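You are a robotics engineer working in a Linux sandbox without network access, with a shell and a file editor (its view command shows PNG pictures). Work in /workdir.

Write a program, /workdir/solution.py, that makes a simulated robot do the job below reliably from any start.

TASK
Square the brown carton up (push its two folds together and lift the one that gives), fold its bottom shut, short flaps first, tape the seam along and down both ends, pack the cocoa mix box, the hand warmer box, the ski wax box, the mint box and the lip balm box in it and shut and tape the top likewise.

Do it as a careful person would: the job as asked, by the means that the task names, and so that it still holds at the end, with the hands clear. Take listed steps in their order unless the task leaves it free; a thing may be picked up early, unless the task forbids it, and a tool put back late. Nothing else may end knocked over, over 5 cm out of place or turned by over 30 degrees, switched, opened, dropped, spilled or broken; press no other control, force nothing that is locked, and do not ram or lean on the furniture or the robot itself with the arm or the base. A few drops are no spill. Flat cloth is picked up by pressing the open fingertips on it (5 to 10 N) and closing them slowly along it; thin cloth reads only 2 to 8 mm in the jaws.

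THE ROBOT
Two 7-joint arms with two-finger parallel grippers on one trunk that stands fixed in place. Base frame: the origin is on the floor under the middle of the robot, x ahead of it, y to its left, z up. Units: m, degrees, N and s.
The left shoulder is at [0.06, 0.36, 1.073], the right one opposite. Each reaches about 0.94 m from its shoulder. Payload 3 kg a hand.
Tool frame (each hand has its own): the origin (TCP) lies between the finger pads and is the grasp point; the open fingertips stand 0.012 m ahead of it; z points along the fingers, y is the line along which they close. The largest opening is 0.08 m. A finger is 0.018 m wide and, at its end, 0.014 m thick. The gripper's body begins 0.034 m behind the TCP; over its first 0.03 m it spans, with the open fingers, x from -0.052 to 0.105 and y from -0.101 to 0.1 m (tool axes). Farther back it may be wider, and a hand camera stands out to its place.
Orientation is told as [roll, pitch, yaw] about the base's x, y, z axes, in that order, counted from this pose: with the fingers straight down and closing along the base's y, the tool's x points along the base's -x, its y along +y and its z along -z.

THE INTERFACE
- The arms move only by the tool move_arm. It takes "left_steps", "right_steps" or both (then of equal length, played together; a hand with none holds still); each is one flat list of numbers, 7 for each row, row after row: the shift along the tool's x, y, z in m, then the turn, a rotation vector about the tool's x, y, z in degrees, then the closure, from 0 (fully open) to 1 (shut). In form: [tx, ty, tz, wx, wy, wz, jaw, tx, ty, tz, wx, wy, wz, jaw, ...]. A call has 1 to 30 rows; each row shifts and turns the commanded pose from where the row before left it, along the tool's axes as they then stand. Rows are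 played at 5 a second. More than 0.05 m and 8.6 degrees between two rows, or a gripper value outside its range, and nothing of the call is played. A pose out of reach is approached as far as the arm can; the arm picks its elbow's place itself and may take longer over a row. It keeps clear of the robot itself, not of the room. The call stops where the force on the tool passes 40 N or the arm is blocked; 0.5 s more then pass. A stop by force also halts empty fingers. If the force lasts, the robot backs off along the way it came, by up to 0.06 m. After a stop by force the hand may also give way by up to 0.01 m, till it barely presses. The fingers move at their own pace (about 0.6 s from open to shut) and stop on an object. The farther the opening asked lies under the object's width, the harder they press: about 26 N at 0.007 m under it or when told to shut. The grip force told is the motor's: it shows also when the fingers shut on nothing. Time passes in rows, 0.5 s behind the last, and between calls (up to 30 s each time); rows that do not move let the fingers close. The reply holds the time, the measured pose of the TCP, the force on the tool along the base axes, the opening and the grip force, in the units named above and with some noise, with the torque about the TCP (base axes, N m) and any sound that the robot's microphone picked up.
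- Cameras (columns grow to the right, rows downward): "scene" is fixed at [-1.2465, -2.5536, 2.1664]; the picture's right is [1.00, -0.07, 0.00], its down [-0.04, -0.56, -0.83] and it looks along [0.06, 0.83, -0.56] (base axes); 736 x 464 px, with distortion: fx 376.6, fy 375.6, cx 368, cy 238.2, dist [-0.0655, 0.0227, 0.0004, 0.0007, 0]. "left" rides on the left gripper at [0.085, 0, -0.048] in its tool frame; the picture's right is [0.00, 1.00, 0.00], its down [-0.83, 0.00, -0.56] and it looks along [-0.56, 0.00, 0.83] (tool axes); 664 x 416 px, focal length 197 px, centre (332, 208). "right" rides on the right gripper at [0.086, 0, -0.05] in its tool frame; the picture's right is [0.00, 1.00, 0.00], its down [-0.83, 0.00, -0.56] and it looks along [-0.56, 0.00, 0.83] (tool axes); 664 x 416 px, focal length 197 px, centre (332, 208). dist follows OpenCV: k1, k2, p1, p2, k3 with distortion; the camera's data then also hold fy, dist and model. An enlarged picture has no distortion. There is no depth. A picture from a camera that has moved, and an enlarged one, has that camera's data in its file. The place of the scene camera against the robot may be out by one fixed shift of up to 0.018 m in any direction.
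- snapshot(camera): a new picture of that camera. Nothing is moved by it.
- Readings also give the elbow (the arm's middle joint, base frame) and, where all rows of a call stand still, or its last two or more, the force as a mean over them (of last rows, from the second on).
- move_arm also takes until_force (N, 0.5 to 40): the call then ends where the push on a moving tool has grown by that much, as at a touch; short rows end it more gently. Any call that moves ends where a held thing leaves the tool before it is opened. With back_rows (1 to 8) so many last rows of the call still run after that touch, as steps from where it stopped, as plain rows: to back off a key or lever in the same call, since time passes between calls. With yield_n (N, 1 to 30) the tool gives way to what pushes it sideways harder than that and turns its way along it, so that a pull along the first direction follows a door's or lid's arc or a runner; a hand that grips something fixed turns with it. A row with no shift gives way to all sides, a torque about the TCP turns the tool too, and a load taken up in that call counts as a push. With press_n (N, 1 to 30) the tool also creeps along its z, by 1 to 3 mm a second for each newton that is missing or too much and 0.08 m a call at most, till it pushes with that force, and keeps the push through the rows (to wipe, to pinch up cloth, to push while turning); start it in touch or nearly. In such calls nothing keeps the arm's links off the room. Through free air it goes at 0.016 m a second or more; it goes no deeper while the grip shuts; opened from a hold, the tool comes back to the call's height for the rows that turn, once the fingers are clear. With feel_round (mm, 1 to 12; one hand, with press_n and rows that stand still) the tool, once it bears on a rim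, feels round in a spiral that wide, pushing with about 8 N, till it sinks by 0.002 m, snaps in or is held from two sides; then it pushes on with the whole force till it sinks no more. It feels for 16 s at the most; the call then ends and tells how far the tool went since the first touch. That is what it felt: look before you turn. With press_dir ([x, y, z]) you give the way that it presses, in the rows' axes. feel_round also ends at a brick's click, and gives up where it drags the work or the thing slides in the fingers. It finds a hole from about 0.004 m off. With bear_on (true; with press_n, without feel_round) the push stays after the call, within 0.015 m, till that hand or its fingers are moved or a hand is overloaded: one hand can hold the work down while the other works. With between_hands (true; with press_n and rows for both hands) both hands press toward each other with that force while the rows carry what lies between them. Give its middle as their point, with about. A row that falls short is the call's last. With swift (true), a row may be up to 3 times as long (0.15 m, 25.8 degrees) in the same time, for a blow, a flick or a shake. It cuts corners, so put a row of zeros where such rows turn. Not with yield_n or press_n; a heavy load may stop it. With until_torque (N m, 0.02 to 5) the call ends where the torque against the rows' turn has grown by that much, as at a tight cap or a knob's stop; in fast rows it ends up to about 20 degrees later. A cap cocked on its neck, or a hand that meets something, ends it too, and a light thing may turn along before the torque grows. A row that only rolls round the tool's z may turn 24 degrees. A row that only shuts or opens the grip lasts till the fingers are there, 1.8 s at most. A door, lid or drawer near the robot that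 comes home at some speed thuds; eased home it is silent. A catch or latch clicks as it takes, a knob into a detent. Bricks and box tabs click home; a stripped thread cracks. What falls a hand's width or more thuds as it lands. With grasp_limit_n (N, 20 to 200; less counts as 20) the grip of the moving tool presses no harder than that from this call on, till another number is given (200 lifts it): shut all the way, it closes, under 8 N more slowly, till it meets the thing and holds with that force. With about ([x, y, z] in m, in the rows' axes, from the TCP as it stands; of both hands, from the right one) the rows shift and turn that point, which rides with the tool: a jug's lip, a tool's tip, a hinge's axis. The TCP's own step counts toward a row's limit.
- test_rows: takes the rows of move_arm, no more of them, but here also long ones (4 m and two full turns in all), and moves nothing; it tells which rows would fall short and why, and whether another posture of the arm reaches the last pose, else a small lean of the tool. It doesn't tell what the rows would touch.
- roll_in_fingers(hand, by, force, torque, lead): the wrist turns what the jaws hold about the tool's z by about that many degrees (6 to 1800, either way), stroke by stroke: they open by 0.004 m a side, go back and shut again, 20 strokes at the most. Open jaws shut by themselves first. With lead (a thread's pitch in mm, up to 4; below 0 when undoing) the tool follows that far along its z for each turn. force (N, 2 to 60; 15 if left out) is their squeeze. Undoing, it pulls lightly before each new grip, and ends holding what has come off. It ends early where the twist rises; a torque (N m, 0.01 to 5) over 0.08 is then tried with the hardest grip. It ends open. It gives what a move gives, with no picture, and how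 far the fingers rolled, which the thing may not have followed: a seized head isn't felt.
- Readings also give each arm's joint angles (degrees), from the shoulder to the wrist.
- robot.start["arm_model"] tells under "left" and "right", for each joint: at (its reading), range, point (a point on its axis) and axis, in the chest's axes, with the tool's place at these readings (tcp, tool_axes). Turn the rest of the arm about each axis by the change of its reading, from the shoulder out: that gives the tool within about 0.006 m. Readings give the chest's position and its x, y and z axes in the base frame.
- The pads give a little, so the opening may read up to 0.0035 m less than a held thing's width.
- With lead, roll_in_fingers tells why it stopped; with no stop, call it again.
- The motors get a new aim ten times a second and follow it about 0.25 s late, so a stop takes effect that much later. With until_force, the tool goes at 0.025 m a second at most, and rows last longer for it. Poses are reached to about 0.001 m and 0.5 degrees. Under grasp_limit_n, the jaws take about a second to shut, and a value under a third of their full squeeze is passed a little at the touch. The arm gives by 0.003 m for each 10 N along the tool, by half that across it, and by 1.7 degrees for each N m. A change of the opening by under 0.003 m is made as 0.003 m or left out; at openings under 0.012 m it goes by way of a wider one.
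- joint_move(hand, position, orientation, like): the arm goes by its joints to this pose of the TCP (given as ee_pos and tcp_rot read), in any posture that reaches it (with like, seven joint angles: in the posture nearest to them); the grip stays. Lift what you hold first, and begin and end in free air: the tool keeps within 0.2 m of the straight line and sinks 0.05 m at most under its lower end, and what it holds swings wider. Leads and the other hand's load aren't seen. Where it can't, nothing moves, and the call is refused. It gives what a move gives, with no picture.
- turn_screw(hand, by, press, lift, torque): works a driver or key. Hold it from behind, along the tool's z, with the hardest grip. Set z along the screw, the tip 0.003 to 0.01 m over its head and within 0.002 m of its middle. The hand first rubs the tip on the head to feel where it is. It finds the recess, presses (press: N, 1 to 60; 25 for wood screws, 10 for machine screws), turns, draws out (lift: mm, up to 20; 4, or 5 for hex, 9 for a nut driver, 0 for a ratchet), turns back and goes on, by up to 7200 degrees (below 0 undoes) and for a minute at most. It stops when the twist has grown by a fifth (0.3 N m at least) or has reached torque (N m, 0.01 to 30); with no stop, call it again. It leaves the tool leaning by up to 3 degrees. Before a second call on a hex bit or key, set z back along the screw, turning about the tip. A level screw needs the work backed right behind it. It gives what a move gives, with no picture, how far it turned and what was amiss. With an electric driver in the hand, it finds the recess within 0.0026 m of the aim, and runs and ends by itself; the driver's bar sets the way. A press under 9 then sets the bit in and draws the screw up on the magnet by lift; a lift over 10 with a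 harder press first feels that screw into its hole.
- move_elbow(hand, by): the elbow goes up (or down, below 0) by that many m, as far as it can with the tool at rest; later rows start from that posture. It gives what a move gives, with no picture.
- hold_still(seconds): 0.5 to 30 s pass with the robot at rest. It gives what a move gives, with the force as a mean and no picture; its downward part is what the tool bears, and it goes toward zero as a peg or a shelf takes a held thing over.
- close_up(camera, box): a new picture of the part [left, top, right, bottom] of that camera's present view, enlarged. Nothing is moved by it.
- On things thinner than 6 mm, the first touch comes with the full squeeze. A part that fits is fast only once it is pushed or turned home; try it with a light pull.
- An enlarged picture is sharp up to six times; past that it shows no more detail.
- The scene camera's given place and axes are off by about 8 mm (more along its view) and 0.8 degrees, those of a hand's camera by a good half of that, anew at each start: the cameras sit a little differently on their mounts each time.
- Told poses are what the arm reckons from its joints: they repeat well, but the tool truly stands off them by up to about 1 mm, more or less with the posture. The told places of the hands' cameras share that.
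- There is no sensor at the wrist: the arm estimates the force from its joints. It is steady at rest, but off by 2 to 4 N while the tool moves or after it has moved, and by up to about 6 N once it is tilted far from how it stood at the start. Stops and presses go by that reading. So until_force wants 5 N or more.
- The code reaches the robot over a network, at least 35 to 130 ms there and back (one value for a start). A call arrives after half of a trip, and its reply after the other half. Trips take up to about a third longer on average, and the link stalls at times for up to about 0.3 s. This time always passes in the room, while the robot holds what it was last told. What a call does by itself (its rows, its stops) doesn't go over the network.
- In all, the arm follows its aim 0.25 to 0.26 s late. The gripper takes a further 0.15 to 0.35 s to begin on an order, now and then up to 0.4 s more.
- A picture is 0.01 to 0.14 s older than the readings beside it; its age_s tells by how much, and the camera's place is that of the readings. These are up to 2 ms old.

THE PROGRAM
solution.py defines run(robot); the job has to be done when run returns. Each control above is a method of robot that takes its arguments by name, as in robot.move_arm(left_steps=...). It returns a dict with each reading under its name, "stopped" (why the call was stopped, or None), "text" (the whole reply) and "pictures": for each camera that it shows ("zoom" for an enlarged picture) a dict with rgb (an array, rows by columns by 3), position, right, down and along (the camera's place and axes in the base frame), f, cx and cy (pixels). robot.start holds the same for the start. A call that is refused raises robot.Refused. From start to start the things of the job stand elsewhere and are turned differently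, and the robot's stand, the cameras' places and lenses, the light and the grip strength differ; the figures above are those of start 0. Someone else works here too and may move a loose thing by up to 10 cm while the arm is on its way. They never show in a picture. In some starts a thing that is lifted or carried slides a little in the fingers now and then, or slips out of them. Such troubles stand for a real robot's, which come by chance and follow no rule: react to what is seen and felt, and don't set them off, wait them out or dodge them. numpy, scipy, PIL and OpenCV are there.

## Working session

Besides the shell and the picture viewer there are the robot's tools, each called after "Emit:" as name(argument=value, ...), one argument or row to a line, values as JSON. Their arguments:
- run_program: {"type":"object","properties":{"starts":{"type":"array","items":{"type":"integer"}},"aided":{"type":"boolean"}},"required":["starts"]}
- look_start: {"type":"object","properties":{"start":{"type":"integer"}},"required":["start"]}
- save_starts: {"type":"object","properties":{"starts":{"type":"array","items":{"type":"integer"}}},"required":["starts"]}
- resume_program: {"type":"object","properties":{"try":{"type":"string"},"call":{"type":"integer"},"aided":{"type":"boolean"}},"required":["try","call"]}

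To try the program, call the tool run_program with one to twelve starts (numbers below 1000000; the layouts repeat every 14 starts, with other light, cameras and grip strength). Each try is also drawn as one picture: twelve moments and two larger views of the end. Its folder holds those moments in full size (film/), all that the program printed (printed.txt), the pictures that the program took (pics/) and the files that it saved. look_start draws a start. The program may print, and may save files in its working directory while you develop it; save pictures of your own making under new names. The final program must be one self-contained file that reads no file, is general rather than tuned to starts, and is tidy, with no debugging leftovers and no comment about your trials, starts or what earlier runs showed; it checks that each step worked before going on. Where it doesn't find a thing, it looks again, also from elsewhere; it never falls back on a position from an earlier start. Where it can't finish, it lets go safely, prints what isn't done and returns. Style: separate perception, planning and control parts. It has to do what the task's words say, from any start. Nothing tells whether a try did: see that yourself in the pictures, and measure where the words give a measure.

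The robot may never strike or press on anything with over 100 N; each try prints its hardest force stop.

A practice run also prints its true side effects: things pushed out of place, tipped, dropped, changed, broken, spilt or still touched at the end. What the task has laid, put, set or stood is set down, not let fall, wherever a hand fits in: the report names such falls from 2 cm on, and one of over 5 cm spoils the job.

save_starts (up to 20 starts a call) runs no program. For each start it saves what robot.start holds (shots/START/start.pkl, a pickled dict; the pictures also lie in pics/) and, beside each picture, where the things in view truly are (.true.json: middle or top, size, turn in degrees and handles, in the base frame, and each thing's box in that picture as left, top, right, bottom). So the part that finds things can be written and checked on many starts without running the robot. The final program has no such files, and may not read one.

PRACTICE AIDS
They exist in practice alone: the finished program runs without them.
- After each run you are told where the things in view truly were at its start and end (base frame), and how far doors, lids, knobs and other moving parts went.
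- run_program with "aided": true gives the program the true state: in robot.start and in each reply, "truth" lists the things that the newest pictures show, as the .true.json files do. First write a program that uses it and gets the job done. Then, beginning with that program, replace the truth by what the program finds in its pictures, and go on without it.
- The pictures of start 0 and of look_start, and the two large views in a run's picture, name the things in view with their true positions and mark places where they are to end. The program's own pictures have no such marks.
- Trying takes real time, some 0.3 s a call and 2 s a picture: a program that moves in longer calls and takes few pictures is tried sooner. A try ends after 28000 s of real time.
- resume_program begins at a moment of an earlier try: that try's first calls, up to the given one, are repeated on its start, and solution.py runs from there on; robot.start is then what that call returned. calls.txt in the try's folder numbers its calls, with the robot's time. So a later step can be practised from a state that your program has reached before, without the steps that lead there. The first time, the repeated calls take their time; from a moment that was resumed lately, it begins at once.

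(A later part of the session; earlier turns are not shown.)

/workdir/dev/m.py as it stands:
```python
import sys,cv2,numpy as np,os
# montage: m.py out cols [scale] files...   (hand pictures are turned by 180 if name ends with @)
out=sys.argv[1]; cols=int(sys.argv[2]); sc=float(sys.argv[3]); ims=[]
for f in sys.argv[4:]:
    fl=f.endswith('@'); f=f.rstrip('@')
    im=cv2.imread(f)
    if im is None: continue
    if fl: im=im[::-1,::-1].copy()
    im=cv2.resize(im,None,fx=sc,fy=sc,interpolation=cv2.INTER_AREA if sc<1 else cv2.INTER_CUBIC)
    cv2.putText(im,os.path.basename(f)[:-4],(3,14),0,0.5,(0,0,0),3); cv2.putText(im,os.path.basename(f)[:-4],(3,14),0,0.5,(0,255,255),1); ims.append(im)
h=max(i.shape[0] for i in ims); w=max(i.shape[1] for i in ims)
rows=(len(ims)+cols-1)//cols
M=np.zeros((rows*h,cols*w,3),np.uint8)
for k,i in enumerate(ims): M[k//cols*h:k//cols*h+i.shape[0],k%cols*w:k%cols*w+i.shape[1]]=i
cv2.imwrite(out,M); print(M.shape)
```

View /workdir/runs/089_start2003/film.png

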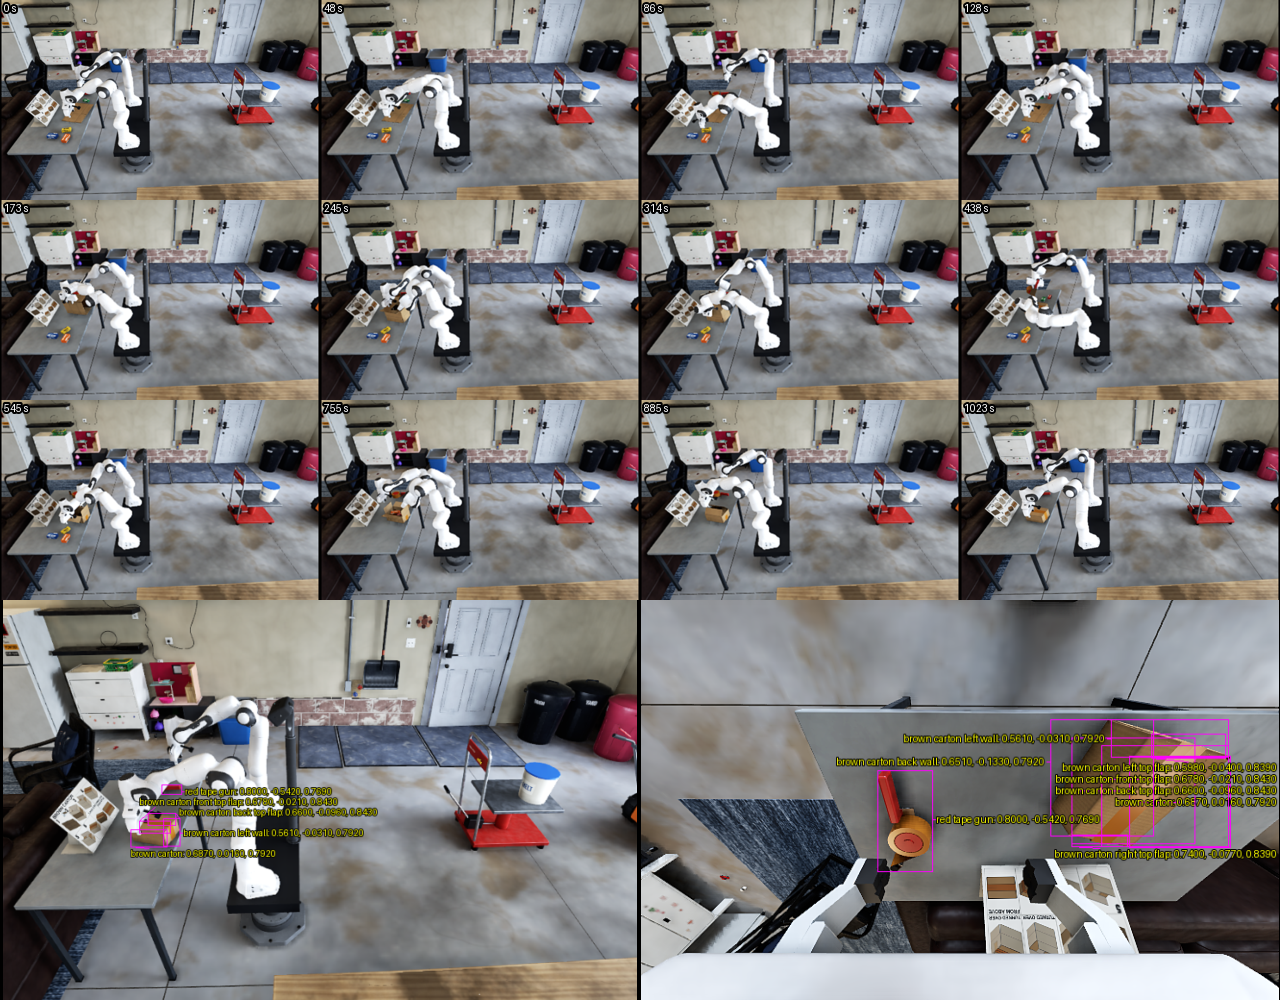

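```bash
cd /workdir; cat src/6_job.py
```

```text
# ======================================================================================
# The job
# ======================================================================================

TRIES = 5


class Job:
    """The steps of the work. Each looks first, acts, and checks what came of it."""

    def __init__(self, robot):
        self.arms = Arms(robot)
        self.eyes = Eyes(robot, self.arms)
        self.scene = None
        self.surveyed = False
        self.held = None  # a hand, and the thing that it holds with its pose in the tool frame
        self.held_gap = None
        self.gun_home = None  # where the tape gun was taken from, until it is back
        self.strip_laid = False  # by the sound of it, until the tape has been looked at

    def steps(self):
        def shutting(end):
            return [(f"fold the short {end} flaps", self.fold_short),
                    (f"fold the long {end} flaps", self.fold_long),
                    (f"tape the {end}", self.tape),
                    (f"put the tape gun back from the {end}", self.return_gun)]

        return [("find the things", self.survey),
                ("make room for the carton", self.make_room),
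                ("square the carton up", self.square),
                ("stand the carton bottom up", lambda: self.turn_over("standing")),
                ("spread the long bottom flaps", self.spread),
                *shutting("bottom"),
                ("tip the carton on its end", lambda: self.turn_over("lying")),
                ("stand the carton upright", lambda: self.turn_over("standing")),
                ("make room for packing", self.make_room),
                ("spread the long top flaps", self.spread),
                *[(f"pack the {name}", lambda name=name: self.pack(name)) for name in GOODS],
                *shutting("top")]

    # ---- Getting about ----

    def travel(self, goals, step=0.036):
        for hand in goals:
            self.arms.resync(hand)
        load = self.held[1] if self.held and self.held[0] in goals else None
        twists = {hand: self.arms.twist(hand) for hand in goals}
        self.arms.move(transit(self.scene, self.arms.aim, twists, goals, load), step, 8)

    def park(self, *hands):
        goals = {hand: parked(hand, self.scene.table) for hand in hands}
        if any(self.arms.aim[hand].apart(goal)[0] > 0.01 for hand, goal in goals.items()):
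            self.travel(goals)

    def unwind(self):
        holding = self.held[0] if self.held else None
        for hand in SIDE:
            if hand != holding and self.arms.is_wound_up(hand):
                self.park(hand)
                self.arms.unwind(hand)

    def approach(self, plan, update):
        """Brings hands to the start of a plan, and looks from there. Plans anew for as long
        as that shows the work to lie elsewhere. Gives the rest of the paths."""
        def starts_near(aims):
            return all(np.less(aims[hand].apart(path[0]), (0.015, 8)).all()
                       for hand, path in paths.items())

        paths, viewpoints = plan(), []
        for _ in range(5):
            self.travel({hand: path[0] for hand, path in paths.items()})
            if any(map(starts_near, viewpoints)):  # plans that are as good as each other take turns
                return part(paths, 1)
            viewpoints.append(dict(self.arms.aim))
            update(self.eyes.look(*paths))
            paths = plan()
            if starts_near(self.arms.aim):
                self.arms.move(part(paths, 0, 1))
                return part(paths, 1)
        raise Trouble("the work does not stay where it is seen")

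    def approach_carton(self, plan):
        """The plan is for the carton as seen last. If it is not there, it is looked for."""
        is_sure = False

        def paths():
            paths = plan(self.scene.carton)
            self.park(*(hand for hand in SIDE if hand not in paths))
            return paths

        def update(views):
            nonlocal is_sure
            if self.held:
                self.see_held(views)
            if not (is_sure or is_there(self.past_held(views), self.scene)):
                before = self.scene.carton
                is_sure = is_same_place(self.see_carton(), before)

        return self.approach(paths, update)

    # ---- Holding ----

    def take_hold(self, hand, thing, width, force):
        """Shuts the jaws on a thing, checks their gap, and lifts it."""
        self.held, self.held_gap = (hand, thing), width
        self.arms.grip(hand, 0.0, grasp_limit_n=force)
        if not self.is_holding():
            self.let_go(min(width + 2 * PICK_PLAY, FULL_GAP), 0.06)
            raise Trouble(f"the {thing.name} is not in the fingers")
        self.arms.move({hand: [self.arms.aim[hand] + 0.05 * Z]}, 0.012)

    def is_holding(self):
        self.arms.wait(0.5)
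        return -0.006 < self.arms.pose(self.held[0]).gap - self.held_gap < 0.009

    def let_go(self, gap, rise):
        hand = self.held[0]
        self.arms.grip(hand, gap)
        self.held = None
        self.arms.move({hand: [self.arms.aim[hand] + rise * Z]}, 0.015)

    # ---- Looking ----

    def survey(self):
        """Finds the things, the table's height and the true places of the hands' cameras."""
        arms = self.arms
        height = max(SHOULDER[2], *(arms.pose(hand).p[2] for hand in SIDE))
        arms.move({hand: [arms.aim[hand] + (height - arms.aim[hand].p[2]) * Z,
                          Pose((0.6, WORK_PLACE[1] + 0.24 * side, SHOULDER[2]), tool(), FULL_GAP)]
                   for hand, side in SIDE.items()}, 0.036, 8)
        self.scene, self.eyes.mounts = Scene(USUAL_TABLE), {hand: Pose() for hand in SIDE}
        views = self.eyes.look(*SIDE)
        carton = self.search("carton", lambda views: find_flat_carton(views, USUAL_TABLE), views)
        self.scene = Scene(carton.pose.p[2], carton)
        for yaw in (-25, 50, 120):
            above = {hand: Pose((0, 0.16 * side, 0.26), tool(-side * yaw, 10), FULL_GAP)
                     for hand, side in SIDE.items()}
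            self.travel({hand: carton.pose @ pose for hand, pose in above.items()})
            views += self.eyes.look(*SIDE)
        self.scene, self.eyes.mounts = calibrated(views, self.scene)
        self.see_gun(views)
        for name in GOODS:
            self.see_box(name, views)
        self.scene, self.eyes.mounts = calibrated(views, self.scene, self.feel_table())
        with suppress(Trouble):  # the job can be done without it
            self.scene.leaflet = self.search(
                Leaflet.name, lambda views: find_leaflet(views, self.scene.table), views)
        self.surveyed = True

    def feel_table(self):
        """The table's height, by a light touch at a free spot near the carton."""
        scene = self.scene
        spots = [Pose((x, y, scene.table + TIP), tool(), 0.0)
                 for x in np.arange(0.58, 0.8, 0.04) for y in np.arange(-0.44, 0.37, 0.04)]
        blocks = scene.blocks()
        spot = max(spots, key=lambda pose: clearance(hand_points(pose), blocks))
        hand = hand_for(spot.p)
        self.travel({hand: spot + 0.05 * Z})
        self.arms.move({hand: [spot + 0.015 * Z]})
        if not self.arms.move({hand: [spot + -0.02 * Z]}, 0.0012, until_force=6):
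            raise Trouble("the table is not felt where it is seen")
        table = self.arms.pose(hand).p[2] - TIP - 0.0005
        self.arms.move({hand: [spot + 0.05 * Z]}, 0.02)
        return table

    def search(self, name, find, views=()):
        """What a finder makes of these views, or else of views from ever other places."""
        found = find(views) if views else None
        views = []
        for goals in lookouts(self.scene):
            if found:
                break
            if self.held:
                goals[self.held[0]] = goals[self.held[0]].with_gap(None)
            self.travel(goals)
            views += self.past_held(self.eyes.look(*SIDE))
            found = find(views)
        if not found:
            raise Trouble(f"the {name} is not seen")
        return found

    def expect(self, carton):
        """What the carton is about to become. Until it is seen again, it may also be as it was."""
        self.scene.instead.append(self.scene.carton)
        self.scene.carton = carton

    def see_carton(self, bends=()):
        scene = self.scene
        scene.carton = self.search("carton", lambda views: find_carton(views, scene, bends))
        scene.instead = []
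        return scene.carton

    def see_box(self, name, views):
        scene = self.scene
        scene.loose[name] = self.search(name, lambda views: find_box(views, name, scene), views)
        inside = Box(name, scene.carton.pose.inverse() @ scene.loose[name].pose)
        if scene.carton.is_open() and is_inside(inside):
            scene.packed[name] = inside
            del scene.loose[name]

    def see_gun(self, views):
        self.scene.gun = self.search("tape gun", lambda views: find_gun(views, self.scene), views)

    def see_all(self, bends=()):
        self.see_carton(bends)
        self.park(*SIDE)
        views = self.eyes.look(*SIDE)
        self.see_gun(views)
        for name in list(self.scene.loose):
            with suppress(Trouble):  # it may lie under the gun, and is looked for again in its turn
                self.see_box(name, views)

    def past_held(self, views):
        """New views, knowing that a held thing hides part of them."""
        if self.held is None:
            return views
        hand, thing = self.held
        blocks = [block.placed(self.arms.pose(hand)) for block in thing.blocks()]
        return [view.behind(blocks) for view in views]

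    def see_held(self, views):
        """Measures how the held thing sits in the fingers."""
        hand, thing = self.held
        pose = self.arms.pose(hand)
        seen = find_held(views, replace(thing, pose=pose @ thing.pose), pose)
        if seen is None:
            raise Trouble(f"the {thing.name} is not seen in the hand")
        self.held = hand, replace(seen, pose=pose.inverse() @ seen.pose)

    # ---- Boxes on the table ----

    def make_room(self):
        """Moves the boxes that are in the way, or could not be grasped later, to better places."""
        scene = self.scene
        for _ in range(12):
            room, home = needed_room(scene), self.gun_home and Gun(self.gun_home)
            futures = {name: packing_scene(scene, name, home or scene.gun) for name in GOODS}

            def is_clear(box, margin=0.012):
                return clearance(room, box.blocks()) > margin

            def is_good(box, margin=0.012):
                return (is_clear(box, margin)
                        and not (home and clearance(skin(box), home.blocks()) < margin - 0.01)
                        and grasp_to_pack(futures[box.name], box, usual_grips()[box.name], margin))

            boxes = sorted(scene.loose.values(), key=lambda box: -box.pose.p[0])
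            in_the_way = [box.name for box in boxes if not is_clear(box, 0.005)]
            awkward = [box.name for box in boxes if not is_good(box, 0.005)]
            if not (any(self.shift(name, is_good) for name in awkward)
                    or any(self.shift(name, is_clear) for name in in_the_way)):
                break
        if in_the_way:
            raise Trouble(f"the {in_the_way[0]} is in the way")

    def shift(self, name, is_good):
        """Brings a box one move nearer to lying flat at a good place, if there is a way."""
        scene, box = self.scene, self.scene.loose[name]

        def can_grasp(box):
            return any(any_grasps(scene, box))

        if toppling(scene, box):
            hand, way = self.approach_box(name, lambda box: toppling(scene, box), itemgetter(0))
            self.push_over(hand, way)
            self.see_box(name, self.eyes.look(hand))
        elif grasp_to_move(scene, box, is_good):
            self.take_box(name, lambda box: grasp_to_move(scene, box, is_good))
            self.lay_box_down(is_good)
        elif not can_grasp(box) and dragging(scene, box, can_grasp):
            hand, (start, end) = self.approach_box(
                name, lambda box: dragging(scene, box, can_grasp), itemgetter(0))
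            self.drag(hand, start, end, force=8)
            scene.loose[name] = Box(name, scene.loose[name].pose + (end.p - start.p))
            self.see_box(name, self.eyes.look(hand))
        else:
            return False
        return True

    def approach_box(self, name, plan, first_pose):
        """Brings the nearer hand over a box. Gives that hand, and the plan for the box."""
        plans = []

        def paths():
            box = self.scene.loose[name]
            plans.append((hand_for(box.pose.p), plan(box)))
            hand, result = plans[-1]
            if result is None:
                raise Trouble(f"the {name} cannot be handled where it lies")
            self.park(*(other for other in SIDE if other != hand))
            return {hand: [first_pose(result) + 0.07 * Z]}

        self.approach(paths, lambda views: self.see_box(name, views))
        return plans[-1]

    def push_over(self, hand, way):
        self.arms.move({hand: way[:1]}, 0.01)
        self.arms.move({hand: way[1:]}, 0.005)
        self.arms.move({hand: [way[-1] + 0.1 * Z]}, 0.02)

    def drag(self, hand, start, end, force):
        arms = self.arms
        if not arms.move({hand: [start + 0.008 * Z]}, 0.01, until_force=8):
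            arms.move({hand: [start + -0.003 * Z]}, 0.0012, until_force=6)
        down = dict(press_n=force, press_dir=(-Z @ start.R).tolist())
        arms.move({hand: [arms.aim[hand]] * 6}, **down)
        is_borne = arms.aim[hand].p[2] > start.p[2] - 0.01
        if is_borne:
            arms.move({hand: [arms.aim[hand]] * 4 + [arms.aim[hand] @ start.inverse() @ end]},
                      0.007, 2, **down)
        arms.move({hand: [arms.aim[hand] + 0.09 * Z]}, 0.015)
        if not is_borne:
            raise Trouble("nothing is felt under the fingers")

    def take_box(self, name, plan):
        hand, (grasp, held) = self.approach_box(name, plan, itemgetter(0))
        if self.arms.move({hand: [grasp]}, 0.005, until_force=12):
            raise Trouble(f"the fingers meet something on their way down to the {name}")
        self.scene.loose[name] = Box(name, grasp @ held.pose)
        self.take_hold(hand, held, np.abs(held.pose.R[1]) @ held.size, force=20)
        aside = from_under_flaps(self.scene.carton, self.scene.loose[name])
        if aside.any():
            self.arms.move({hand: [self.arms.aim[hand] + aside]})

    def lay_box_down(self, is_good):
        hand, box = self.held
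        old = self.scene.loose[box.name].pose

        def plan():
            release = (laying_down(self.scene, hand, self.held[1], old, is_good)
                       or laying_down(self.scene, hand, self.held[1], old, lambda box: True))
            if release is None:
                raise Trouble(f"there is no room for the {box.name}")
< truncated lines 334-338 >
...se = plan()
        if np.greater(release.apart(self.arms.aim[hand]), (0.05, 25)).any():
            self.travel({hand: release.with_gap(0.0) + 0.04 * Z})
        self.arms.move({hand: [release.with_gap(0.0) + up * Z for up in (0.04, 0.001)]}, 0.007)
        self.scene.loose[box.name] = Box(box.name, release @ self.held[1].pose)
        self.let_go(release.gap, 0.08)
        self.see_box(box.name, self.eyes.look(hand))

    # ---- The carton ----

    def bring_in_reach(self):
        for _ in range(3):
            self.make_room()
            moved = place_to_square(self.scene.carton)
            if moved is self.scene.carton:
                return
            self.park(*SIDE)
            (hand, way), = self.approach_carton(lambda carton: sliding(self.scene, moved)).items()
            self.expect(moved)
            self.drag(hand, *way, force=10)
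            self.see_all()
        raise Trouble("the carton does not come within reach")

    def square(self):
        arms = self.arms
        if self.scene.carton.stance == "flat":
            self.bring_in_reach()
            beside = self.approach_carton(lambda carton: part(squaring(carton)[0][0], 0, 2))
            arms.move(beside, 0.012)
            (together, over, back, leave), squared = squaring(self.scene.carton)
            self.expect(replace(self.scene.carton, skew=70))
            self.expect(squared)
            arms.move(part(together, 2), 0.002)
            arms.move(over, 0.012, 8)
            arms.wait(10)  # card keeps more of a fold that is held for a while
            arms.move(back, 0.012, 8)
            arms.move(leave, 0.012)
        if self.see_carton().stance != "lying" or abs(self.scene.carton.skew) > 25:
            raise Trouble("the carton has not stayed square")

    def carry(self, plan):
        self.make_room()
        self.approach_carton(lambda carton: plan(carton)[0][0][0])
        stages, result = plan(self.scene.carton)
        self.expect(result)
        for paths, step in stages[1:]:
            self.arms.move(paths, step)
        self.see_carton()

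    def turn_over(self, stance):
        if self.scene.carton.stance != stance:
            self.carry(turning_over)
        if self.scene.carton.stance != stance:
            raise Trouble("the carton has not turned over")

    def centre(self):
        """Only at the work place are both ends of the carton within reach."""
        for _ in range(2):
            off = self.scene.carton.pose.apart(work_pose(self.scene.table))
            if np.greater(off, (0.011, 2.5)).any():
                self.carry(centring)

    def spread(self):
        self.centre()
        paths = self.approach_carton(spreading)
        self.expect(self.scene.carton.bent(LONG_FLAPS, SPREAD))
        self.arms.move(part(paths, 0, -1))
        self.arms.wait(10)
        self.arms.move(part(paths, -1), 0.02)
        if self.see_carton(LONG_FLAPS).flaps[LONG_FLAPS].max() > -45:
            raise Trouble("the long flaps have not stayed spread")

    def fold_short(self):
        paths = self.approach_carton(folding_short)
        self.expect(self.scene.carton.bent(SHORT_FLAPS, 60))
        self.arms.move(part(paths, 0, 1), 0.012)
        self.arms.move(part(paths, 1, -1), 0.006)
        self.arms.wait(12)
        self.arms.move(part(paths, -1), 0.02)
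        if self.see_carton(SHORT_FLAPS).flaps[SHORT_FLAPS].min() < 50:
            raise Trouble("the short flaps have not stayed folded")

    def fold_long(self):
        """The short flaps are held down until the first long flap lies on them."""
        arms = self.arms
        hold = self.approach_carton(holding_short)
        arms.move(part(hold, 0, 1))
        carton, folds = self.scene.carton, {}
        for hand, number in zip(SIDE, LONG_FLAPS):
            folds.update(folding_long(carton, hand))
            self.travel({hand: folds[hand][0]})
            arms.move({hand: folds[hand][1:-1]})
            self.expect(self.scene.carton.bent([number, *SHORT_FLAPS], (42, 87, 87)))
            if hand == "left":
                arms.move(part(hold, 1), 0.02)
        arms.wait(10)
        arms.move(part(folds, -1), 0.015)
        if self.see_carton(LONG_FLAPS).flaps[LONG_FLAPS].min() < 28:
            raise Trouble("the long flaps have not stayed folded")

    # ---- Taping ----

    def tape(self):
        if not self.strip_laid:
            self.lay_strip()
        scene, carton = self.scene, self.scene.carton
        for aside in (0, 0.12):
            self.travel({"left": carton_viewpoints(carton)["left"] + -aside * Y})
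            views = self.eyes.look("left")
            scene.carton = find_carton(views, replace(scene, instead=[])) or carton
            if is_taped(views[0], scene.carton):
                scene.instead, self.strip_laid = [], False
                return
        self.strip_laid = False
        raise Trouble("the tape is not seen on the seam")

    def lay_strip(self):
        """The left hand holds the flaps shut while the right one draws the gun over them.
        Tape rips as it is laid, and snaps where it ends."""
        arms, scene = self.arms, self.scene
        self.ready_gun()
        self.centre()
        arms.move(self.approach_carton(holding_seam), 0.006)
        self.expect(scene.carton.bent(LONG_FLAPS + SHORT_FLAPS, 90))
        self.travel({"right": carton_viewpoints(scene.carton)["right"] + -0.06 * Y})
        carton = scene.carton = find_carton(self.eyes.look(*SIDE), scene) or scene.carton
        self.take_gun()
        arms.move(part(holding_seam(carton), -1), 0.004)
        self.travel({"right": self.gun_hand(GUN_READY)})
        far, seam, near = [arms.sounds_of(stroke)
                           for stroke in (self.tape_far_wall, self.tape_seam, self.tape_near_wall)]
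        self.strip_laid = (all("rip" in sounds for sounds in (far, seam, near))
                           and "snap" not in far[-1:] + seam + near[:1])
        self.guide(from_near_wall(), 0.025)
        arms.move(part(holding_beside_seam(carton), 5), 0.015)
        if not self.strip_laid:
            raise Trouble("the tape was not heard to go on in one piece")

    def gun_hand(self, key):
        return gun_at(self.scene.carton, *key) @ self.held[1].pose.inverse()

    def guide(self, keys, step):
        self.arms.move({"right": [self.gun_hand(key) for key in keys]}, step, 6)

    def press_roller(self, direction, force, most, sound="rip"):
        """Feels forward until the tape is heard. Gives how far it went."""
        return self.arms.press("right", self.scene.carton.pose.R @ direction, force, most, sound)

    def tape_far_wall(self):
        keys = to_far_wall()
        self.guide(keys[:1], 0.03)
        self.see_held(self.eyes.look("left"))  # the handle blinds the right hand's camera
        self.guide(keys, 0.012)
        along = keys[-1][0] - self.press_roller(-X, 5.5, 0.026) - 0.002
        for dab in (0, 0.005, 0.006):
            self.guide(up_far_wall(along, dab), 0.013)
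            if self.arms.heard.count("rip") > 1:
                return
            self.guide([(along + 0.008, height, FAR_SLOPE) for height in (-0.01, -TAPE_DOWN)], 0.01)
        self.guide(keys[::-1], 0.012)
        raise Trouble("the tape does not go on the far wall")

    def tape_seam(self):
        """Halfway along, the left hand gets out of the gun's way."""
        beside, keys = holding_beside_seam(self.scene.carton), over_far_edge()
        self.guide(keys, 0.005)
        far_half, near_half = along_seam(keys[-1][1] - self.press_roller(-Z, 8, 0.016) - 0.0005)
        self.guide(far_half, 0.006)
        self.arms.move(part(beside, 0, 1), 0.01)
        self.arms.move(part(beside, 1, 4), 0.03, 8)
        self.arms.move(part(beside, 4, 5), 0.005)
        self.guide(near_half, 0.007)

    def tape_near_wall(self):
        along, height, slope = along_seam(0)[1][-1]
        along += self.press_roller(X, 7, 0.016) + 0.0015
        self.guide([(along, height, slope), (along + 0.0015, -TAPE_DOWN, slope)], 0.005)
        self.guide([(along, -TAPE_DOWN, CUTTING_SLOPE)], 0.012)
        if "snap" not in self.arms.heard:
            self.press_roller(X, 5, 0.02, "snap")

    def ready_gun(self):
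        """A gun that has fallen is brought to lie so that it can be taken."""
        scene = self.scene
        for _ in range(7):
            if can_take(scene, scene.gun):
                if self.gun_home:  # boxes may have been shoved into its place
                    self.make_room()
                return
            self.gun_home = self.gun_home or scene.gun.pose
            self.park("left")
            hand = hand_for(scene.gun.bulk().pose.p)
            if toppling(scene, scene.gun):
                self.push_over(hand, self.approach_gun(hand, toppling))
            elif hoisting(scene, scene.gun):
                self.swing_gun_over(*self.approach_gun("right", hoisting))
            else:
                start, end = self.approach_gun(hand, fetching)
                self.drag(hand, start, end, force=14)
                scene.gun = Gun(scene.gun.pose + (end.p - start.p))
            self.see_all()
        raise Trouble("the tape gun does not lie so that it can be taken")

    def approach_gun(self, hand, plan):
        """Brings a hand over the first pose of the plan for the gun, and gives that plan."""
        def paths():
            poses = plan(self.scene, self.scene.gun)
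            if poses is None:
                raise Trouble("the tape gun cannot be handled where it lies")
            return {hand: [poses[0] + 0.08 * Z]}

        self.approach(paths, self.see_gun)
        return plan(self.scene, self.scene.gun)

    def swing_gun_over(self, pinch, hanging):
        arms, scene = self.arms, self.scene
        way = unhoisting(scene, self.gun_home, np.sign(pinch.R[:, 1] @ scene.gun.pose.R[:, 1]))
        arms.move({"right": [pinch]}, 0.01)
        arms.grip("right", 0.0, grasp_limit_n=20)
        try:
            if abs(arms.pose("right").gap - HANDLE.size[1]) > 0.006:
                raise Trouble("the tape gun is not in the fingers")
            arms.move({"right": [hanging]}, 0.015)
            self.travel({"right": way[0]}, step=0.015)
            arms.move({"right": way}, 0.012)
        finally:
            arms.grip("right", pinch.gap)
        arms.move({"right": [arms.aim["right"] + 0.08 * Z]}, 0.015)

    def take_gun(self):
        arms = self.arms
        paths = self.approach(lambda: taking_gun(self.scene.gun), self.see_gun)
        arms.move(part(paths, 0, 2), 0.012)
        arms.move(part(paths, 2, 3), 0.002)
        arms.move(part(paths, 3), 0.001, until_force=10)
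        arms.move({"right": [arms.aim["right"] + 0.0015 * Z]})
        self.gun_home = self.gun_home or self.scene.gun.pose
        sunk = arms.pose("right").p[2] - self.scene.gun.pose.p[2] - GUN_GRIP.p[2]
        self.take_hold("right", Gun((GUN_GRIP + sunk * Z).inverse()), HANDLE.size[1], force=200)

    def return_gun(self):
        if self.gun_home is None:
            return
        arms = self.arms
        if self.held is None:
            self.ready_gun()
            self.take_gun()
        down = self.gun_home @ self.held[1].pose.inverse()
        self.travel({"right": down + 0.05 * Z})
        arms.move({"right": [down + 0.015 * Z]})
        if arms.move({"right": [down]}, 0.002, until_force=8):
            arms.move({"right": [arms.aim["right"] + 0.001 * Z]})
        self.scene.gun = Gun(self.gun_home)
        self.let_go(0.048, 0.08)
        self.see_gun(self.eyes.look("right"))
        if np.greater(self.scene.gun.pose.apart(self.gun_home), (0.025, 12)).any():
            raise Trouble("the tape gun does not lie where it belongs")
        self.gun_home = None

    # ---- Packing ----

    def pack(self, name):
        arms, scene = self.arms, self.scene
        if name in scene.packed:
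            return
        slot, grips = slot_and_grips(scene.packed, name)
        for _ in range(4):
            if grasp_to_pack(scene, scene.loose[name], grips):
                break
            self.shift(name, lambda box: grasp_to_pack(scene, box, grips, 0.012))
        self.take_box(name, lambda box: grasp_to_pack(scene, box, grips))
        hand, box = self.held

        def plan(carton):
            release = setting_down(scene.packed, slot, self.held[1])[0]
            if release is None:
                raise Trouble(f"the {name} cannot be lowered into the carton as it is held")
            release = carton.pose @ release.with_gap(0.0)
            return {hand: [release + 0.14 * Z, release + 0.03 * Z, release]}

        paths = self.approach_carton(plan)
        arms.move(part(paths, 0, 1), 0.012)
        arms.move(part(paths, 1), 0.004)
        scene.loose[name] = Box(name, scene.carton.pose @ slot + box.size[2] / 2 * Z)
        self.let_go(box.size[1] + RELEASE_PLAY, 0.13)
        self.see_box(name, self.eyes.look(hand))
        if name not in scene.packed:
            raise Trouble(f"the {name} does not lie well in the carton")

    # ---- After a trouble ----

    def draw_off(self):
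        """Takes the hands off the work, and puts down what they hold."""
        arms, scene = self.arms, self.scene
        scene.missed = arms.missed
        if self.held and not self.is_holding():
            self.held = None
        for hand in ("right", "left"):  # tape that is still on the gun must not lift the carton
            arms.resync(hand)
            for pose, step in zip(rising(hand, arms.aim[hand], scene.table), (0.005, 0.02)):
                with suppress(Trouble):
                    arms.move({hand: [pose]}, step)
            if arms.is_overstretched(hand):
                arms.unwind(hand)
        if self.held and isinstance(self.held[1], Gun):
            self.return_gun()
        elif self.held:
            self.lay_box_down(lambda box: True)

    def recover(self):
        self.draw_off()
        self.see_all(LONG_FLAPS + SHORT_FLAPS)

    def attempt(self, what, step):
        """Tells if a step was done, in at most a few tries."""
        for tries in range(TRIES):
            try:
                if self.surveyed:
                    if tries:
                        self.recover()
                    self.unwind()
                step()
                return True
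            except Trouble as trouble:
                print(f"Trying to {what}: {trouble}.")
        return False

    def give_up(self):
        for _ in range(TRIES if self.scene else 0):
            with suppress(Trouble):
                self.draw_off()
                self.park(*SIDE)
                return


def run(robot):
    job = Job(robot)
    steps = job.steps()
    for index, (what, step) in enumerate(steps):
        if not job.attempt(what, step):
            job.give_up()
            print("Not done: " + "; ".join(what for what, _ in steps[index:]) + ".")
            return
    job.attempt("take the hands away", lambda: job.park(*SIDE))
```

```bash
cd /workdir; fs=""; for s in 2002 2003 2004 2006 2007 2008 2009 2010 2011; do f=$(ls runs/089_start$s/pics/*_left.png | tail -1); fs="$fs $f@"; done; python3 dev/m.py v/a.png 3 0.8 $fs; cat src/4_planning.py | sed -n 1,420p
```

```text
(999, 1593, 3)
# ======================================================================================
# Planning: paths are lists of hand poses, by hand
# ======================================================================================

SHOULDER = np.array([0.06, 0.36, 1.073])
FULL_STRETCH = 0.712  # from a shoulder to its wrist
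USUAL_TABLE = 0.75  # a table's height, until it has been measured
WORK_PLACE = (0.66, -0.06)  # where both arms can work on the carton
WORK_YAW = -15.0
WORK_AREA = ((0.555, 0.92), (-0.5, 0.42))  # x and y within which boxes may be laid
GUN_PLACE = (0.7, -0.42)  # where the right hand can get at the gun from all sides
SPREAD = -68.0  # about where the long flaps stay once they have been spread

SEAM_END = INNER_LENGTH / 2 + CARD
TAPE_DOWN = 0.046  # how far the tape runs down the end walls: nearly to their middle
FAR_SLOPE, NEAR_SLOPE = 106.0, 3.0  # of the gun on these walls
CUTTING_SLOPE = 50.0
GUN_GRIP = Pose((-0.171, HANDLE.pose.p[1], -0.006), tool(pitch=14))  # in the gun's frame
GUN_READY = (SEAM_END + 0.035, 0.01, 50, -0.17, 40)  # the key at which the gun comes and goes

# Two stacks of boxes, askew so that the fingers find room: middle and yaw in the carton.
FAR_STACK, NEAR_STACK = (0.043, -0.008, 27.0), (-0.046, 0.013, 207.0)
STACKS = dict(zip(GOODS, (FAR_STACK, FAR_STACK, NEAR_STACK, NEAR_STACK, NEAR_STACK)))
FLOOR, RIM = 2 * CARD - 0.001, LONG_HINGE + SHORT_HINGE - 0.002  # inside, over the table
PICK_PLAY, RELEASE_PLAY = 0.022, 0.008  # of the jaws round a box
GRASP_DEPTH = 0.004  # of the TCP under a box's top


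def placed(frame, paths):
    return {hand: [frame @ pose for pose in path] for hand, path in paths.items()}


def part(paths, start, stop=None):
    return {hand: path[start:stop] for hand, path in paths.items()}


def work_pose(table):
    return level(*WORK_PLACE, table, WORK_YAW)


# ---- Reach and ways through free air ----

def wrist_twist(hand, orientation):
    """The twist of an orientation, within the turn that this hand's last joint has."""
    return nearest(swing_and_twist(orientation)[1], -45 * SIDE[hand])


def toward_shoulder(hand, point):
    return unit((SHOULDER * (1, SIDE[hand], 1) - point) * (1, 1, 0))


def shoulder_and_wrist(hand, pose):
    shoulder, fingers = SHOULDER * (1, SIDE[hand], 1), pose.R[:, 2]
    aside = unit(np.cross(fingers, np.cross(shoulder - pose.p, fingers)))
    return shoulder, pose.p - 0.207 * fingers + 0.088 * aside


def stretch(hand, pose):
    return np.linalg.norm(np.subtract(*shoulder_and_wrist(hand, pose)))


def in_reach(hand, pose):
    heading = -toward_shoulder(hand, pose @ (-0.207 * Z))
    last_joint = SIDE[hand] * (wrist_twist(hand, pose.R) - bearing(heading))
    outward = pose.R[:, 2] @ heading  # the wrist cannot bend far up close to the robot
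    return outward < stretch(hand, pose) < FULL_STRETCH and -203 < last_joint < 112


def forearm_points(hand, pose):
    """About where the underside of the forearm is."""
    shoulder, wrist = shoulder_and_wrist(hand, pose)
    along = unit(shoulder + 0.15 * Z - wrist)
    grid = np.mgrid[-0.03:0.25:0.02, -0.12:0.125:0.01].reshape(2, -1).T
    return wrist + grid @ (along, unit(np.cross(along, Z))) - 0.055 * Z


def transit(scene, starts, twists, goals, load=None):
    """Up, across and down again, as low as is safe. A load is given in the tool frame."""
    ends = {hand: (swing_and_twist(starts[hand].R)[0], swing_and_twist(goal.R)[0],
                   twists[hand], wrist_twist(hand, goal.R)) for hand, goal in goals.items()}
    count = 1 + int(max(max(starts[hand].apart(goals[hand])[0] / 0.035,
                            np.hypot(np.linalg.norm(s1 - s0), t1 - t0) / 7)
                        for hand, (s0, s1, t0, t1) in ends.items()))
    blocks = scene.blocks(without=[load.name] if load else [])
    carried = [block.surface(0.02) for block in load.blocks()] if load else []
    paths = {}
    for hand, (s0, s1, t0, t1) in ends.items():
        start, goal = starts[hand], goals[hand]
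        gap = start.gap if goal.gap is None else goal.gap
        way = [Pose(start.p + k * (goal.p - start.p),
                    turn(s0 + k * (s1 - s0)) @ tool(t0 + k * (t1 - t0)), gap)
               for k in np.linspace(0, 1, count + 1)]
        clouds = [np.vstack([hand_points(pose), *(pose @ c for c in carried)]) for pose in way]
        for floor in scene.table + np.arange(0.075, 0.3, 0.025):
            lifts = [max(floor - cloud[:, 2].min(), 0) * Z for cloud in clouds]
            if clearance(np.vstack([c + up for c, up in zip(clouds, lifts)]), blocks) > 0.025:
                break
        way = [pose + up for pose, up in zip(way, lifts)]
        paths[hand] = [way[0].with_gap(None), *way[1:], goal]
    return paths


def rising(hand, pose, table):
    """For a hand that is down at the work: just off it, and well above it."""
    rise = min(table + 0.26 - hand_points(pose)[:, 2].min(), 0.2)
    if rise <= 0:
        return []
    inward = toward_shoulder(hand, pose.p)
    above = [pose + ((rise + 0.02) * Z + back * inward) for back in (0, 0.02, 0.04, 0.06, -0.04)]
    return [pose + 0.02 * Z, next((pose for pose in above if in_reach(hand, pose)), above[0])]


def parked(hand, table):
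    return Pose((0.56, WORK_PLACE[1] + 0.34 * SIDE[hand], table + 0.34), tool(), FULL_GAP)


def carton_viewpoints(carton):
    """Both hands above the carton, one to each side of it."""
    frame = level(*carton.pose.p, WORK_YAW / 2)
    return {hand: frame @ Pose((-0.07, 0.17 * side, 0.35), tool(0, -4, -12 * side), FULL_GAP)
            for hand, side in SIDE.items()}


def lookouts(scene):
    """One after another, poses of both hands from which to look over the table."""
    if scene.carton:
        yield carton_viewpoints(scene.carton)
    for x, y, yaw in ((0.58, 0.36, 0), (0.72, 0.3, 50), (0.76, 0.2, 100)):
        yield {hand: Pose((x, WORK_PLACE[1] + side * y, scene.table + 0.33),
                          tool(-side * yaw), FULL_GAP) for hand, side in SIDE.items()}


# ---- Squaring the carton up and turning it over ----

def at_folds(carton, opening, lift, left_tilt, right_tilt, play, shift=0.0):
    """Both hands' fingers at the two folds of the carton, with some play. It is opened by an
    angle, and its lower long wall is lifted about the crease that stays on the table."""
    crease = np.array([0, INNER_WIDTH / 2 * sin(carton.skew) - 0.109 + shift, 0.003])
    left = crease + 0.222 * (Y * cos(lift) + Z * sin(lift))
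    right = crease + 0.151 * (Z * sin(opening - lift) - Y * cos(opening - lift))
    across = unit(left - right)
    left = Pose(left + play * across, turn(-left_tilt * X)) @ Pose((0, 0.012, 0.012), tool(-90))
    right = (Pose(right + (0.003 - play) * across, turn(right_tilt * X))
             @ Pose((0, -0.004, 0.0095), tool(-90)))
    return {"left": carton.pose @ left.with_gap(0.04), "right": carton.pose @ right.with_gap(0.04)}


def squaring(carton):
    """The stages: down beside the folds and push them together; lift the one that gives and
    fold past square; ease back to square; leave. Also gives the result."""
    def follow(keys):
        keys = np.array(keys)
        steps = [at_folds(carton, *(a + (b - a) * k / 4))
                 for a, b in zip(keys, keys[1:]) for k in range(1, 5)]
        return {hand: [step[hand] for step in steps] for hand in SIDE}

    now, across = 90 - carton.skew, carton.pose.R @ Y
    steep = np.clip(now / 40 - 1, 0, 1)  # the hands have to come round walls that are up already
    first = (now + 4 * steep, 4 * steep, 38 * steep, 20 - 15 * steep)
    beside, pushed = (at_folds(carton, *first, play) for play in (0.011 + 0.016 * steep, -0.003))
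    for poses, lower in ((beside, 0.018), (pushed, 0.003)):
        poses["right"] += -lower * steep * Z
    beside["left"] += 0.01 * steep * Z
    keys = [(15, 0, 0, 20, -0.005), (30, 0, 0, 20, -0.005), (50, 0, 0, 15, -0.004),
            (70, 14, 15, 20, 0), (90, 25, 28, 22, 0), (120, 40, 35, 25, 0), (133, 48, 42, 32, 0)]
    together = {hand: [beside[hand] + 0.08 * Z, beside[hand], pushed[hand]] for hand in SIDE}
    over = follow([(*first, -0.003), *(key for key in keys if key[0] > now + 8)])
    back = follow([(133, 48, 42, 32, 0, 0), (133, 48, 42, 32, 0, 0.06), (120, 52, 32, 36, 0, 0.06),
                   (105, 58, 14, 42, 0, 0.06), (92, 66, 0, 48, 0, 0.06), (84, 74, 0, 54, 0, 0.06)])
    left, right = back["left"][-1], back["right"][-1]
    back["left"] += [left] * 8
    back["right"] += [right + -0.002 * k * across for k in range(1, 9)]
    leave = {"left": [left + 0.04 * across, left + 0.08 * across],
             "right": [right + (0.02 * Z - 0.04 * across), right + (0.12 * Z - 0.07 * across)]}
    place = carton.pose + across * (INNER_WIDTH / 2 * sin(carton.skew) - 0.092)
    return (together, over, back, leave), Carton(place, "lying", -15)


def wall_grip(frame, spot, roll, slant, reach):
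    """Both hands' fingertips on the long walls, each at reach from the carton's middle."""
    up = turn(roll * Y) @ Z
    poses = {}
    for hand, side in SIDE.items():
        fingers = -side * Y * cos(slant) - up * sin(slant)
        back = up * cos(slant) - side * Y * sin(slant)
        axes = np.column_stack([back, np.cross(fingers, back), fingers])
        out = reach + TIP * cos(slant) + FINGER_HALF * sin(slant)
        poses[hand] = frame @ Pose(np.add(spot, side * out * Y), axes, 0.06)
    return poses


def carrying(carton, result, tip, lift, spot, roll, slants):
    """Grip the carton by its long walls, lift it, tip it away from the robot by an angle and
    set it down as the result. Gives the stages with their step lengths, and that result."""
    touch = INNER_WIDTH / 2 + CARD
    squeeze = touch - 0.0095
    start, end = carton.middle, result.middle
    raised, over = start + lift * Z, end + (start.p[2] + lift - end.p[2]) * Z
    leaning = 0.1 * abs(sin(carton.skew))  # walls that lean are set straight by the grip
    end = end @ Pose(0.001 * Z, turn(tip * Y))

    def grips(frames, reach, shares):
        poses = [wall_grip(frame, spot, roll, np.interp(share, (0, 1), slants), reach)
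                 for frame, share in zip(frames, shares)]
        return {hand: [pose[hand] for pose in poses] for hand in SIDE}

    shares = np.linspace(0, 1, 11)
    swing = [raised.toward(over, k) @ Pose(R=turn(tip * k * Y)) for k in shares]
    stages = [(grips([start + 0.03 * Z], touch + leaning + 0.045, [0]), 0.02),
              (grips([start], touch + leaning + 0.012, [0]), 0.012),
              (grips([start], touch, [0]), 0.004),
              (grips([start], squeeze, [0]), 0.002),
              (grips(swing, squeeze, shares), 0.015),
              (grips([end], squeeze, [1]), 0.008),
              (grips([end], touch + 0.02, [1]), 0.004),
              (grips([end + 0.05 * Z], touch + 0.07, [1]), 0.02)]
    return stages, result


def turning_over(carton):
    """A quarter turn away from the robot, ending at the work place."""
    flaps, place = 90.0 * (carton.flaps > 45), work_pose(carton.pose.p[2])
    lift = place.p[2] + 0.19 - carton.middle.p[2]
    if carton.stance == "standing":
        lying = Carton(place @ Pose(0.015 * X), "lying", 0, flaps)
        return carrying(carton, lying, 90, lift, (-0.035, 0, 0.012), -45, (8, 8))
    spot, slants = ((-0.033, 0, 0.04), (8, 15)) if flaps.max() > 45 else ((0, 0, 0.055), (5, 8))
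    standing = Carton(place, "standing", 0, np.roll(flaps, 4))
    return carrying(carton, standing, 90, lift, spot, -85, slants)


def place_to_square(carton):
    """The flat carton as it is, or else moved to where the arms can well reach round it."""
    best = level(WORK_PLACE[0] + 0.03, WORK_PLACE[1], carton.pose.p[2], WORK_YAW / 2)

    def is_handy(moved, most_stretch, most_turn):
        stages, squared = squaring(moved)
        stages = [*stages, *(paths for paths, _ in turning_over(squared)[0])]
        return moved.pose.apart(best)[1] < most_turn and all(
            stretch(hand, pose) < most_stretch
            for paths in stages for hand, path in paths.items() for pose in path)

    if carton.skew < 70 or is_handy(carton, FULL_STRETCH, 20):
        return carton
    places = [replace(carton, pose=carton.pose.toward(best, k / 8)) for k in range(1, 9)]
    return next((moved for moved in places if is_handy(moved, FULL_STRETCH - 0.02, 16)), places[-1])


def sliding(scene, moved):
    """A hand's poses over the flat carton, on it as it lies, and on it as it is to lie."""
    carton, blocks = scene.carton, scene.blocks(without=[Carton.name])
    height = 2 * (carton.middle.p[2] - scene.table)
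    for nearer, hand in product((0, 0.035, 0.07, 0.1), ("right", "left")):
        fingers = Pose((-nearer, 0, height + TIP), tool(), FULL_GAP)
        way = [carton.pose @ fingers, moved.pose @ fingers]
        if all(is_free(scene, hand, pose, blocks, 0.005) for pose in way):
            return {hand: [way[0] + 0.12 * Z, *way]}
    raise Trouble("the carton is out of reach")


def centring(carton):
    """A standing carton that has strayed is brought back to the work place."""
    centred = replace(carton, pose=work_pose(carton.pose.p[2]))
    return carrying(carton, centred, 0, 0.008, (0, 0, 0.03), 5, (15, 15))


# ---- Folding the flaps of the upper end ----

def long_hinge(side):
    return np.array([0, side * (INNER_WIDTH + CARD) / 2, LONG_HINGE]), -side * Y


def short_hinge(side):
    return np.array([side * (INNER_LENGTH + CARD) / 2, 0, SHORT_HINGE]), -side * X


def on_flap(hinge, angle, radius, orientation, gap, face=1, finger=0):
    """The pose in which the fingers (or just one, by its side) bear on a flap at a radius
    from its hinge: on its outer face, or with face -1 on its inner one."""
    point, inward = hinge
    along = Z * cos(angle) + inward * sin(angle)
    normal = face * (Z * sin(angle) - inward * cos(angle))
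    points = finger_points(gap)
    if finger:
        points = points[points[:, 1] * finger > 0]
    tip = points[points[:, 2] > TIP - 1e-4].mean(axis=0)
    points = (points - tip) @ orientation.T
    sunk = (points[radius + points @ along < FLAP] @ normal).min()
    return Pose(point + radius * along + (CARD / 2 - sunk) * normal - orientation @ tip,
                orientation, gap)


def spreading(carton):
    """Each hand straddles a long flap and bends it outward, to make room for the hands."""
    keys = [(0, 30, 0.055), (-15, 30, 0.055), (-30, 30, 0.055), (-45, 25, 0.052), (-60, 20, 0.05),
            (-75, 10, 0.045), (-90, 0, 0.04), (-105, 0, 0.04), (-120, 0, 0.04), (-130, 0, 0.04)]
    paths = {}
    for (hand, side), now in zip(SIDE.items(), carton.flaps[LONG_FLAPS]):
        def at(angle, lean, radius):
            return on_flap(long_hinge(side), angle, radius, tool(roll=-side * lean), FULL_GAP,
                           face=-1, finger=-side)
        way = [at(*key) for key in keys]
        entry = way[0] + -side * (0.008 + FLAP * sin(max(now, 0))) * Y
        paths[hand] = [entry + (0, 0.02 * side, 0.08), entry + 0.05 * Z, entry, *way,
                       way[-1] + 0.12 * Z]
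    return placed(carton.middle, paths)


def folding_short(carton):
    """The left hand, leaning back under the right arm, folds the near short flap, and the
    right hand the far one."""
    keys = [(0, 0.055), (15, 0.055), (30, 0.055), (45, 0.052), (60, 0.048), (75, 0.04),
            (90, 0.036), (108, 0.036)]
    paths = {}
    for hand, end, pitch, now in (("left", -1, 41, carton.flaps[NEAR]),
                                  ("right", 1, 0, carton.flaps[FAR])):
        way = [on_flap(short_hinge(end), angle, radius, tool(pitch=pitch), 0.02)
               for angle, radius in keys]
        entry = way[0] + end * (0.012 - FLAP * sin(min(now, 0))) * X
        paths[hand] = [entry + 0.07 * Z, entry, *way, way[-1] + 0.1 * Z]
    return placed(carton.middle, paths)


def holding_short(carton):
    """The right hand's open fingers hold both short flaps down: over, down, and away."""
    down = Pose((0, -0.02, SHORT_HINGE + CARD / 2 + TIP - 0.004),
                turn(8 * X) @ tool(90), FULL_GAP)
    way = [down + 0.075 * Z, down, down + (0, -0.01, 0.085), down + (0, -0.15, 0.1)]
    return placed(carton.middle, {"right": way})


def folding_long(carton, hand):
    """Shut fingers come under a spread long flap, fold it and press it down; then away."""
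    side = SIDE[hand]
    keys = np.array([(-90, 48, 0.064), (-60, 55, 0.06), (-15, 55, 0.06), (45, 55, 0.049),
                     (75, 60, 0.044), (100, 60, 0.042)])
    first = np.clip(carton.flaps[LEFT if side > 0 else RIGHT] - 8, -88, -15)
    way = [on_flap(long_hinge(side), angle, np.interp(angle, keys[:, 0], keys[:, 2]),
                   tool(roll=-side * np.interp(angle, keys[:, 0], keys[:, 1])), 0.0)
           for angle in np.linspace(first, 100, 14)]
    entry = way[0] + 0.035 * side * Y
    path = [entry + (0, 0.02 * side, 0.07), entry, *way, way[-1] + (0, 0.04 * side, 0.06)]
    return placed(carton.middle, {hand: path})


def holding_seam(carton):
    """The left hand's two fingers shut both long flaps at the seam's near end."""
    top = np.array([-0.075, 0, LONG_HINGE + CARD / 2 + TIP * cos(40) + FINGER_HALF * sin(40)])
    keys = ((0.1, 0.08), (0.045, 0.08), (0.03, 0.07), (0.015, 0.06), (0.005, 0.055),
            (-0.008, 0.055))
    way = [Pose(top + height * Z, tool(pitch=40), gap) for height, gap in keys]
    return placed(carton.middle, {"left": way})


def holding_beside_seam(carton):
    """From there the left hand goes over to holding the carton beside the seam, with its
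    fingers far apart so that it cannot turn; then away."""
    start = carton.middle.inverse() @ holding_seam(carton)["left"][-1]
    down = Pose((0, 0.052, start.p[2]), tool(-90, 40), FULL_GAP)
    way = [start + (-0.01, 0, 0.05), start + (0, 0.12, 0.06), down + (-0.04, 0.07, 0.05),
           down + 0.025 * Z, down, down + (0, 0.03, 0.08)]
    return placed(carton.middle, {"left": way})


# ---- Taping ----

def taking_gun(gun):
    """Down over the handle, forward until a finger butts against the roll, and on down until
    the hand rests on the handle. Both contacts keep the gun from turning in the jaws."""
    keys = ((-0.009, 0.08, 0.048), (-0.009, 0.005, 0.048), (-0.009, 0.005, 0.028),
            (0.004, 0.005, 0.028), (0.004, -0.008, 0.028))
    return {"right": [gun.pose @ (GUN_GRIP + (x, 0, z)).with_gap(gap) for x, z, gap in keys]}


def gun_at(carton, along, height, slope, aside=0.0, lean=0.0):
    """The gun's pose for a key: its roller's place along the seam and over it, its slope, and
    how far it is beside the seam and leans over to its side.

    The roller lays tape while the gun stands at 10 to 125 degrees to a face; at about 135
    the blade cuts.
    """
    yaw = carton.skew if height < 0 else 0.0  # square to an end wall
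    return carton.middle @ Pose((along, aside, LONG_HINGE + CARD / 2 + height),
                                turn(yaw * Z) @ turn(slope * Y) @ turn((90 - lean) * X))


def to_far_wall():
    return [(SEAM_END + 0.03, 0.04, 95), (SEAM_END + 0.026, -TAPE_DOWN, FAR_SLOPE),
            (SEAM_END + ROLLER_RADIUS + 0.008, -TAPE_DOWN, FAR_SLOPE)]


def up_far_wall(along, dab):
    """Pressing ever deeper. Dabs give the roller more force than a weak grip can keep up."""
    return [(along + dab * (-1) ** index - 0.0003 * index, height, FAR_SLOPE)
            for index, height in enumerate(np.linspace(-TAPE_DOWN, -0.004, 14))]


def over_far_edge():
    """From the top of the far wall round its edge, to just over the seam."""
    arc = [(SEAM_END - 0.002 + 0.014 * cos(angle), 0.014 * sin(angle) - 0.002,
            FAR_SLOPE - angle / 5) for angle in (10, 40, 70)]
    return [*arc, (SEAM_END - 0.008, ROLLER_RADIUS + 0.006, 85)]


def along_seam(height):
    """At the height at which the roller presses: the far half, and the near half with the
    way round the edge to just before the near wall."""
    arc = [(0.002 - SEAM_END - 0.014 * sin(angle), (height + 0.002) * cos(angle) - 0.002,
            48 - angle / 4) for angle in (0, 25, 50, 75)]
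    return ([(SEAM_END - 0.04, height, 75), (SEAM_END - 0.09, height, 75)],
            [(0.06 - SEAM_END, height, 65), (0.01 - SEAM_END, height, 52), *arc,
             (-SEAM_END - ROLLER_RADIUS - 0.006, -0.008, NEAR_SLOPE)])


def from_near_wall():
    back, slope = -SEAM_END - 0.045, CUTTING_SLOPE
    return [(back, -TAPE_DOWN, slope), (back, 0.025, 60), (-SEAM_END, 0.05, 60),
            (SEAM_END / 2, 0.05, slope, -0.11, 20), GUN_READY]
```

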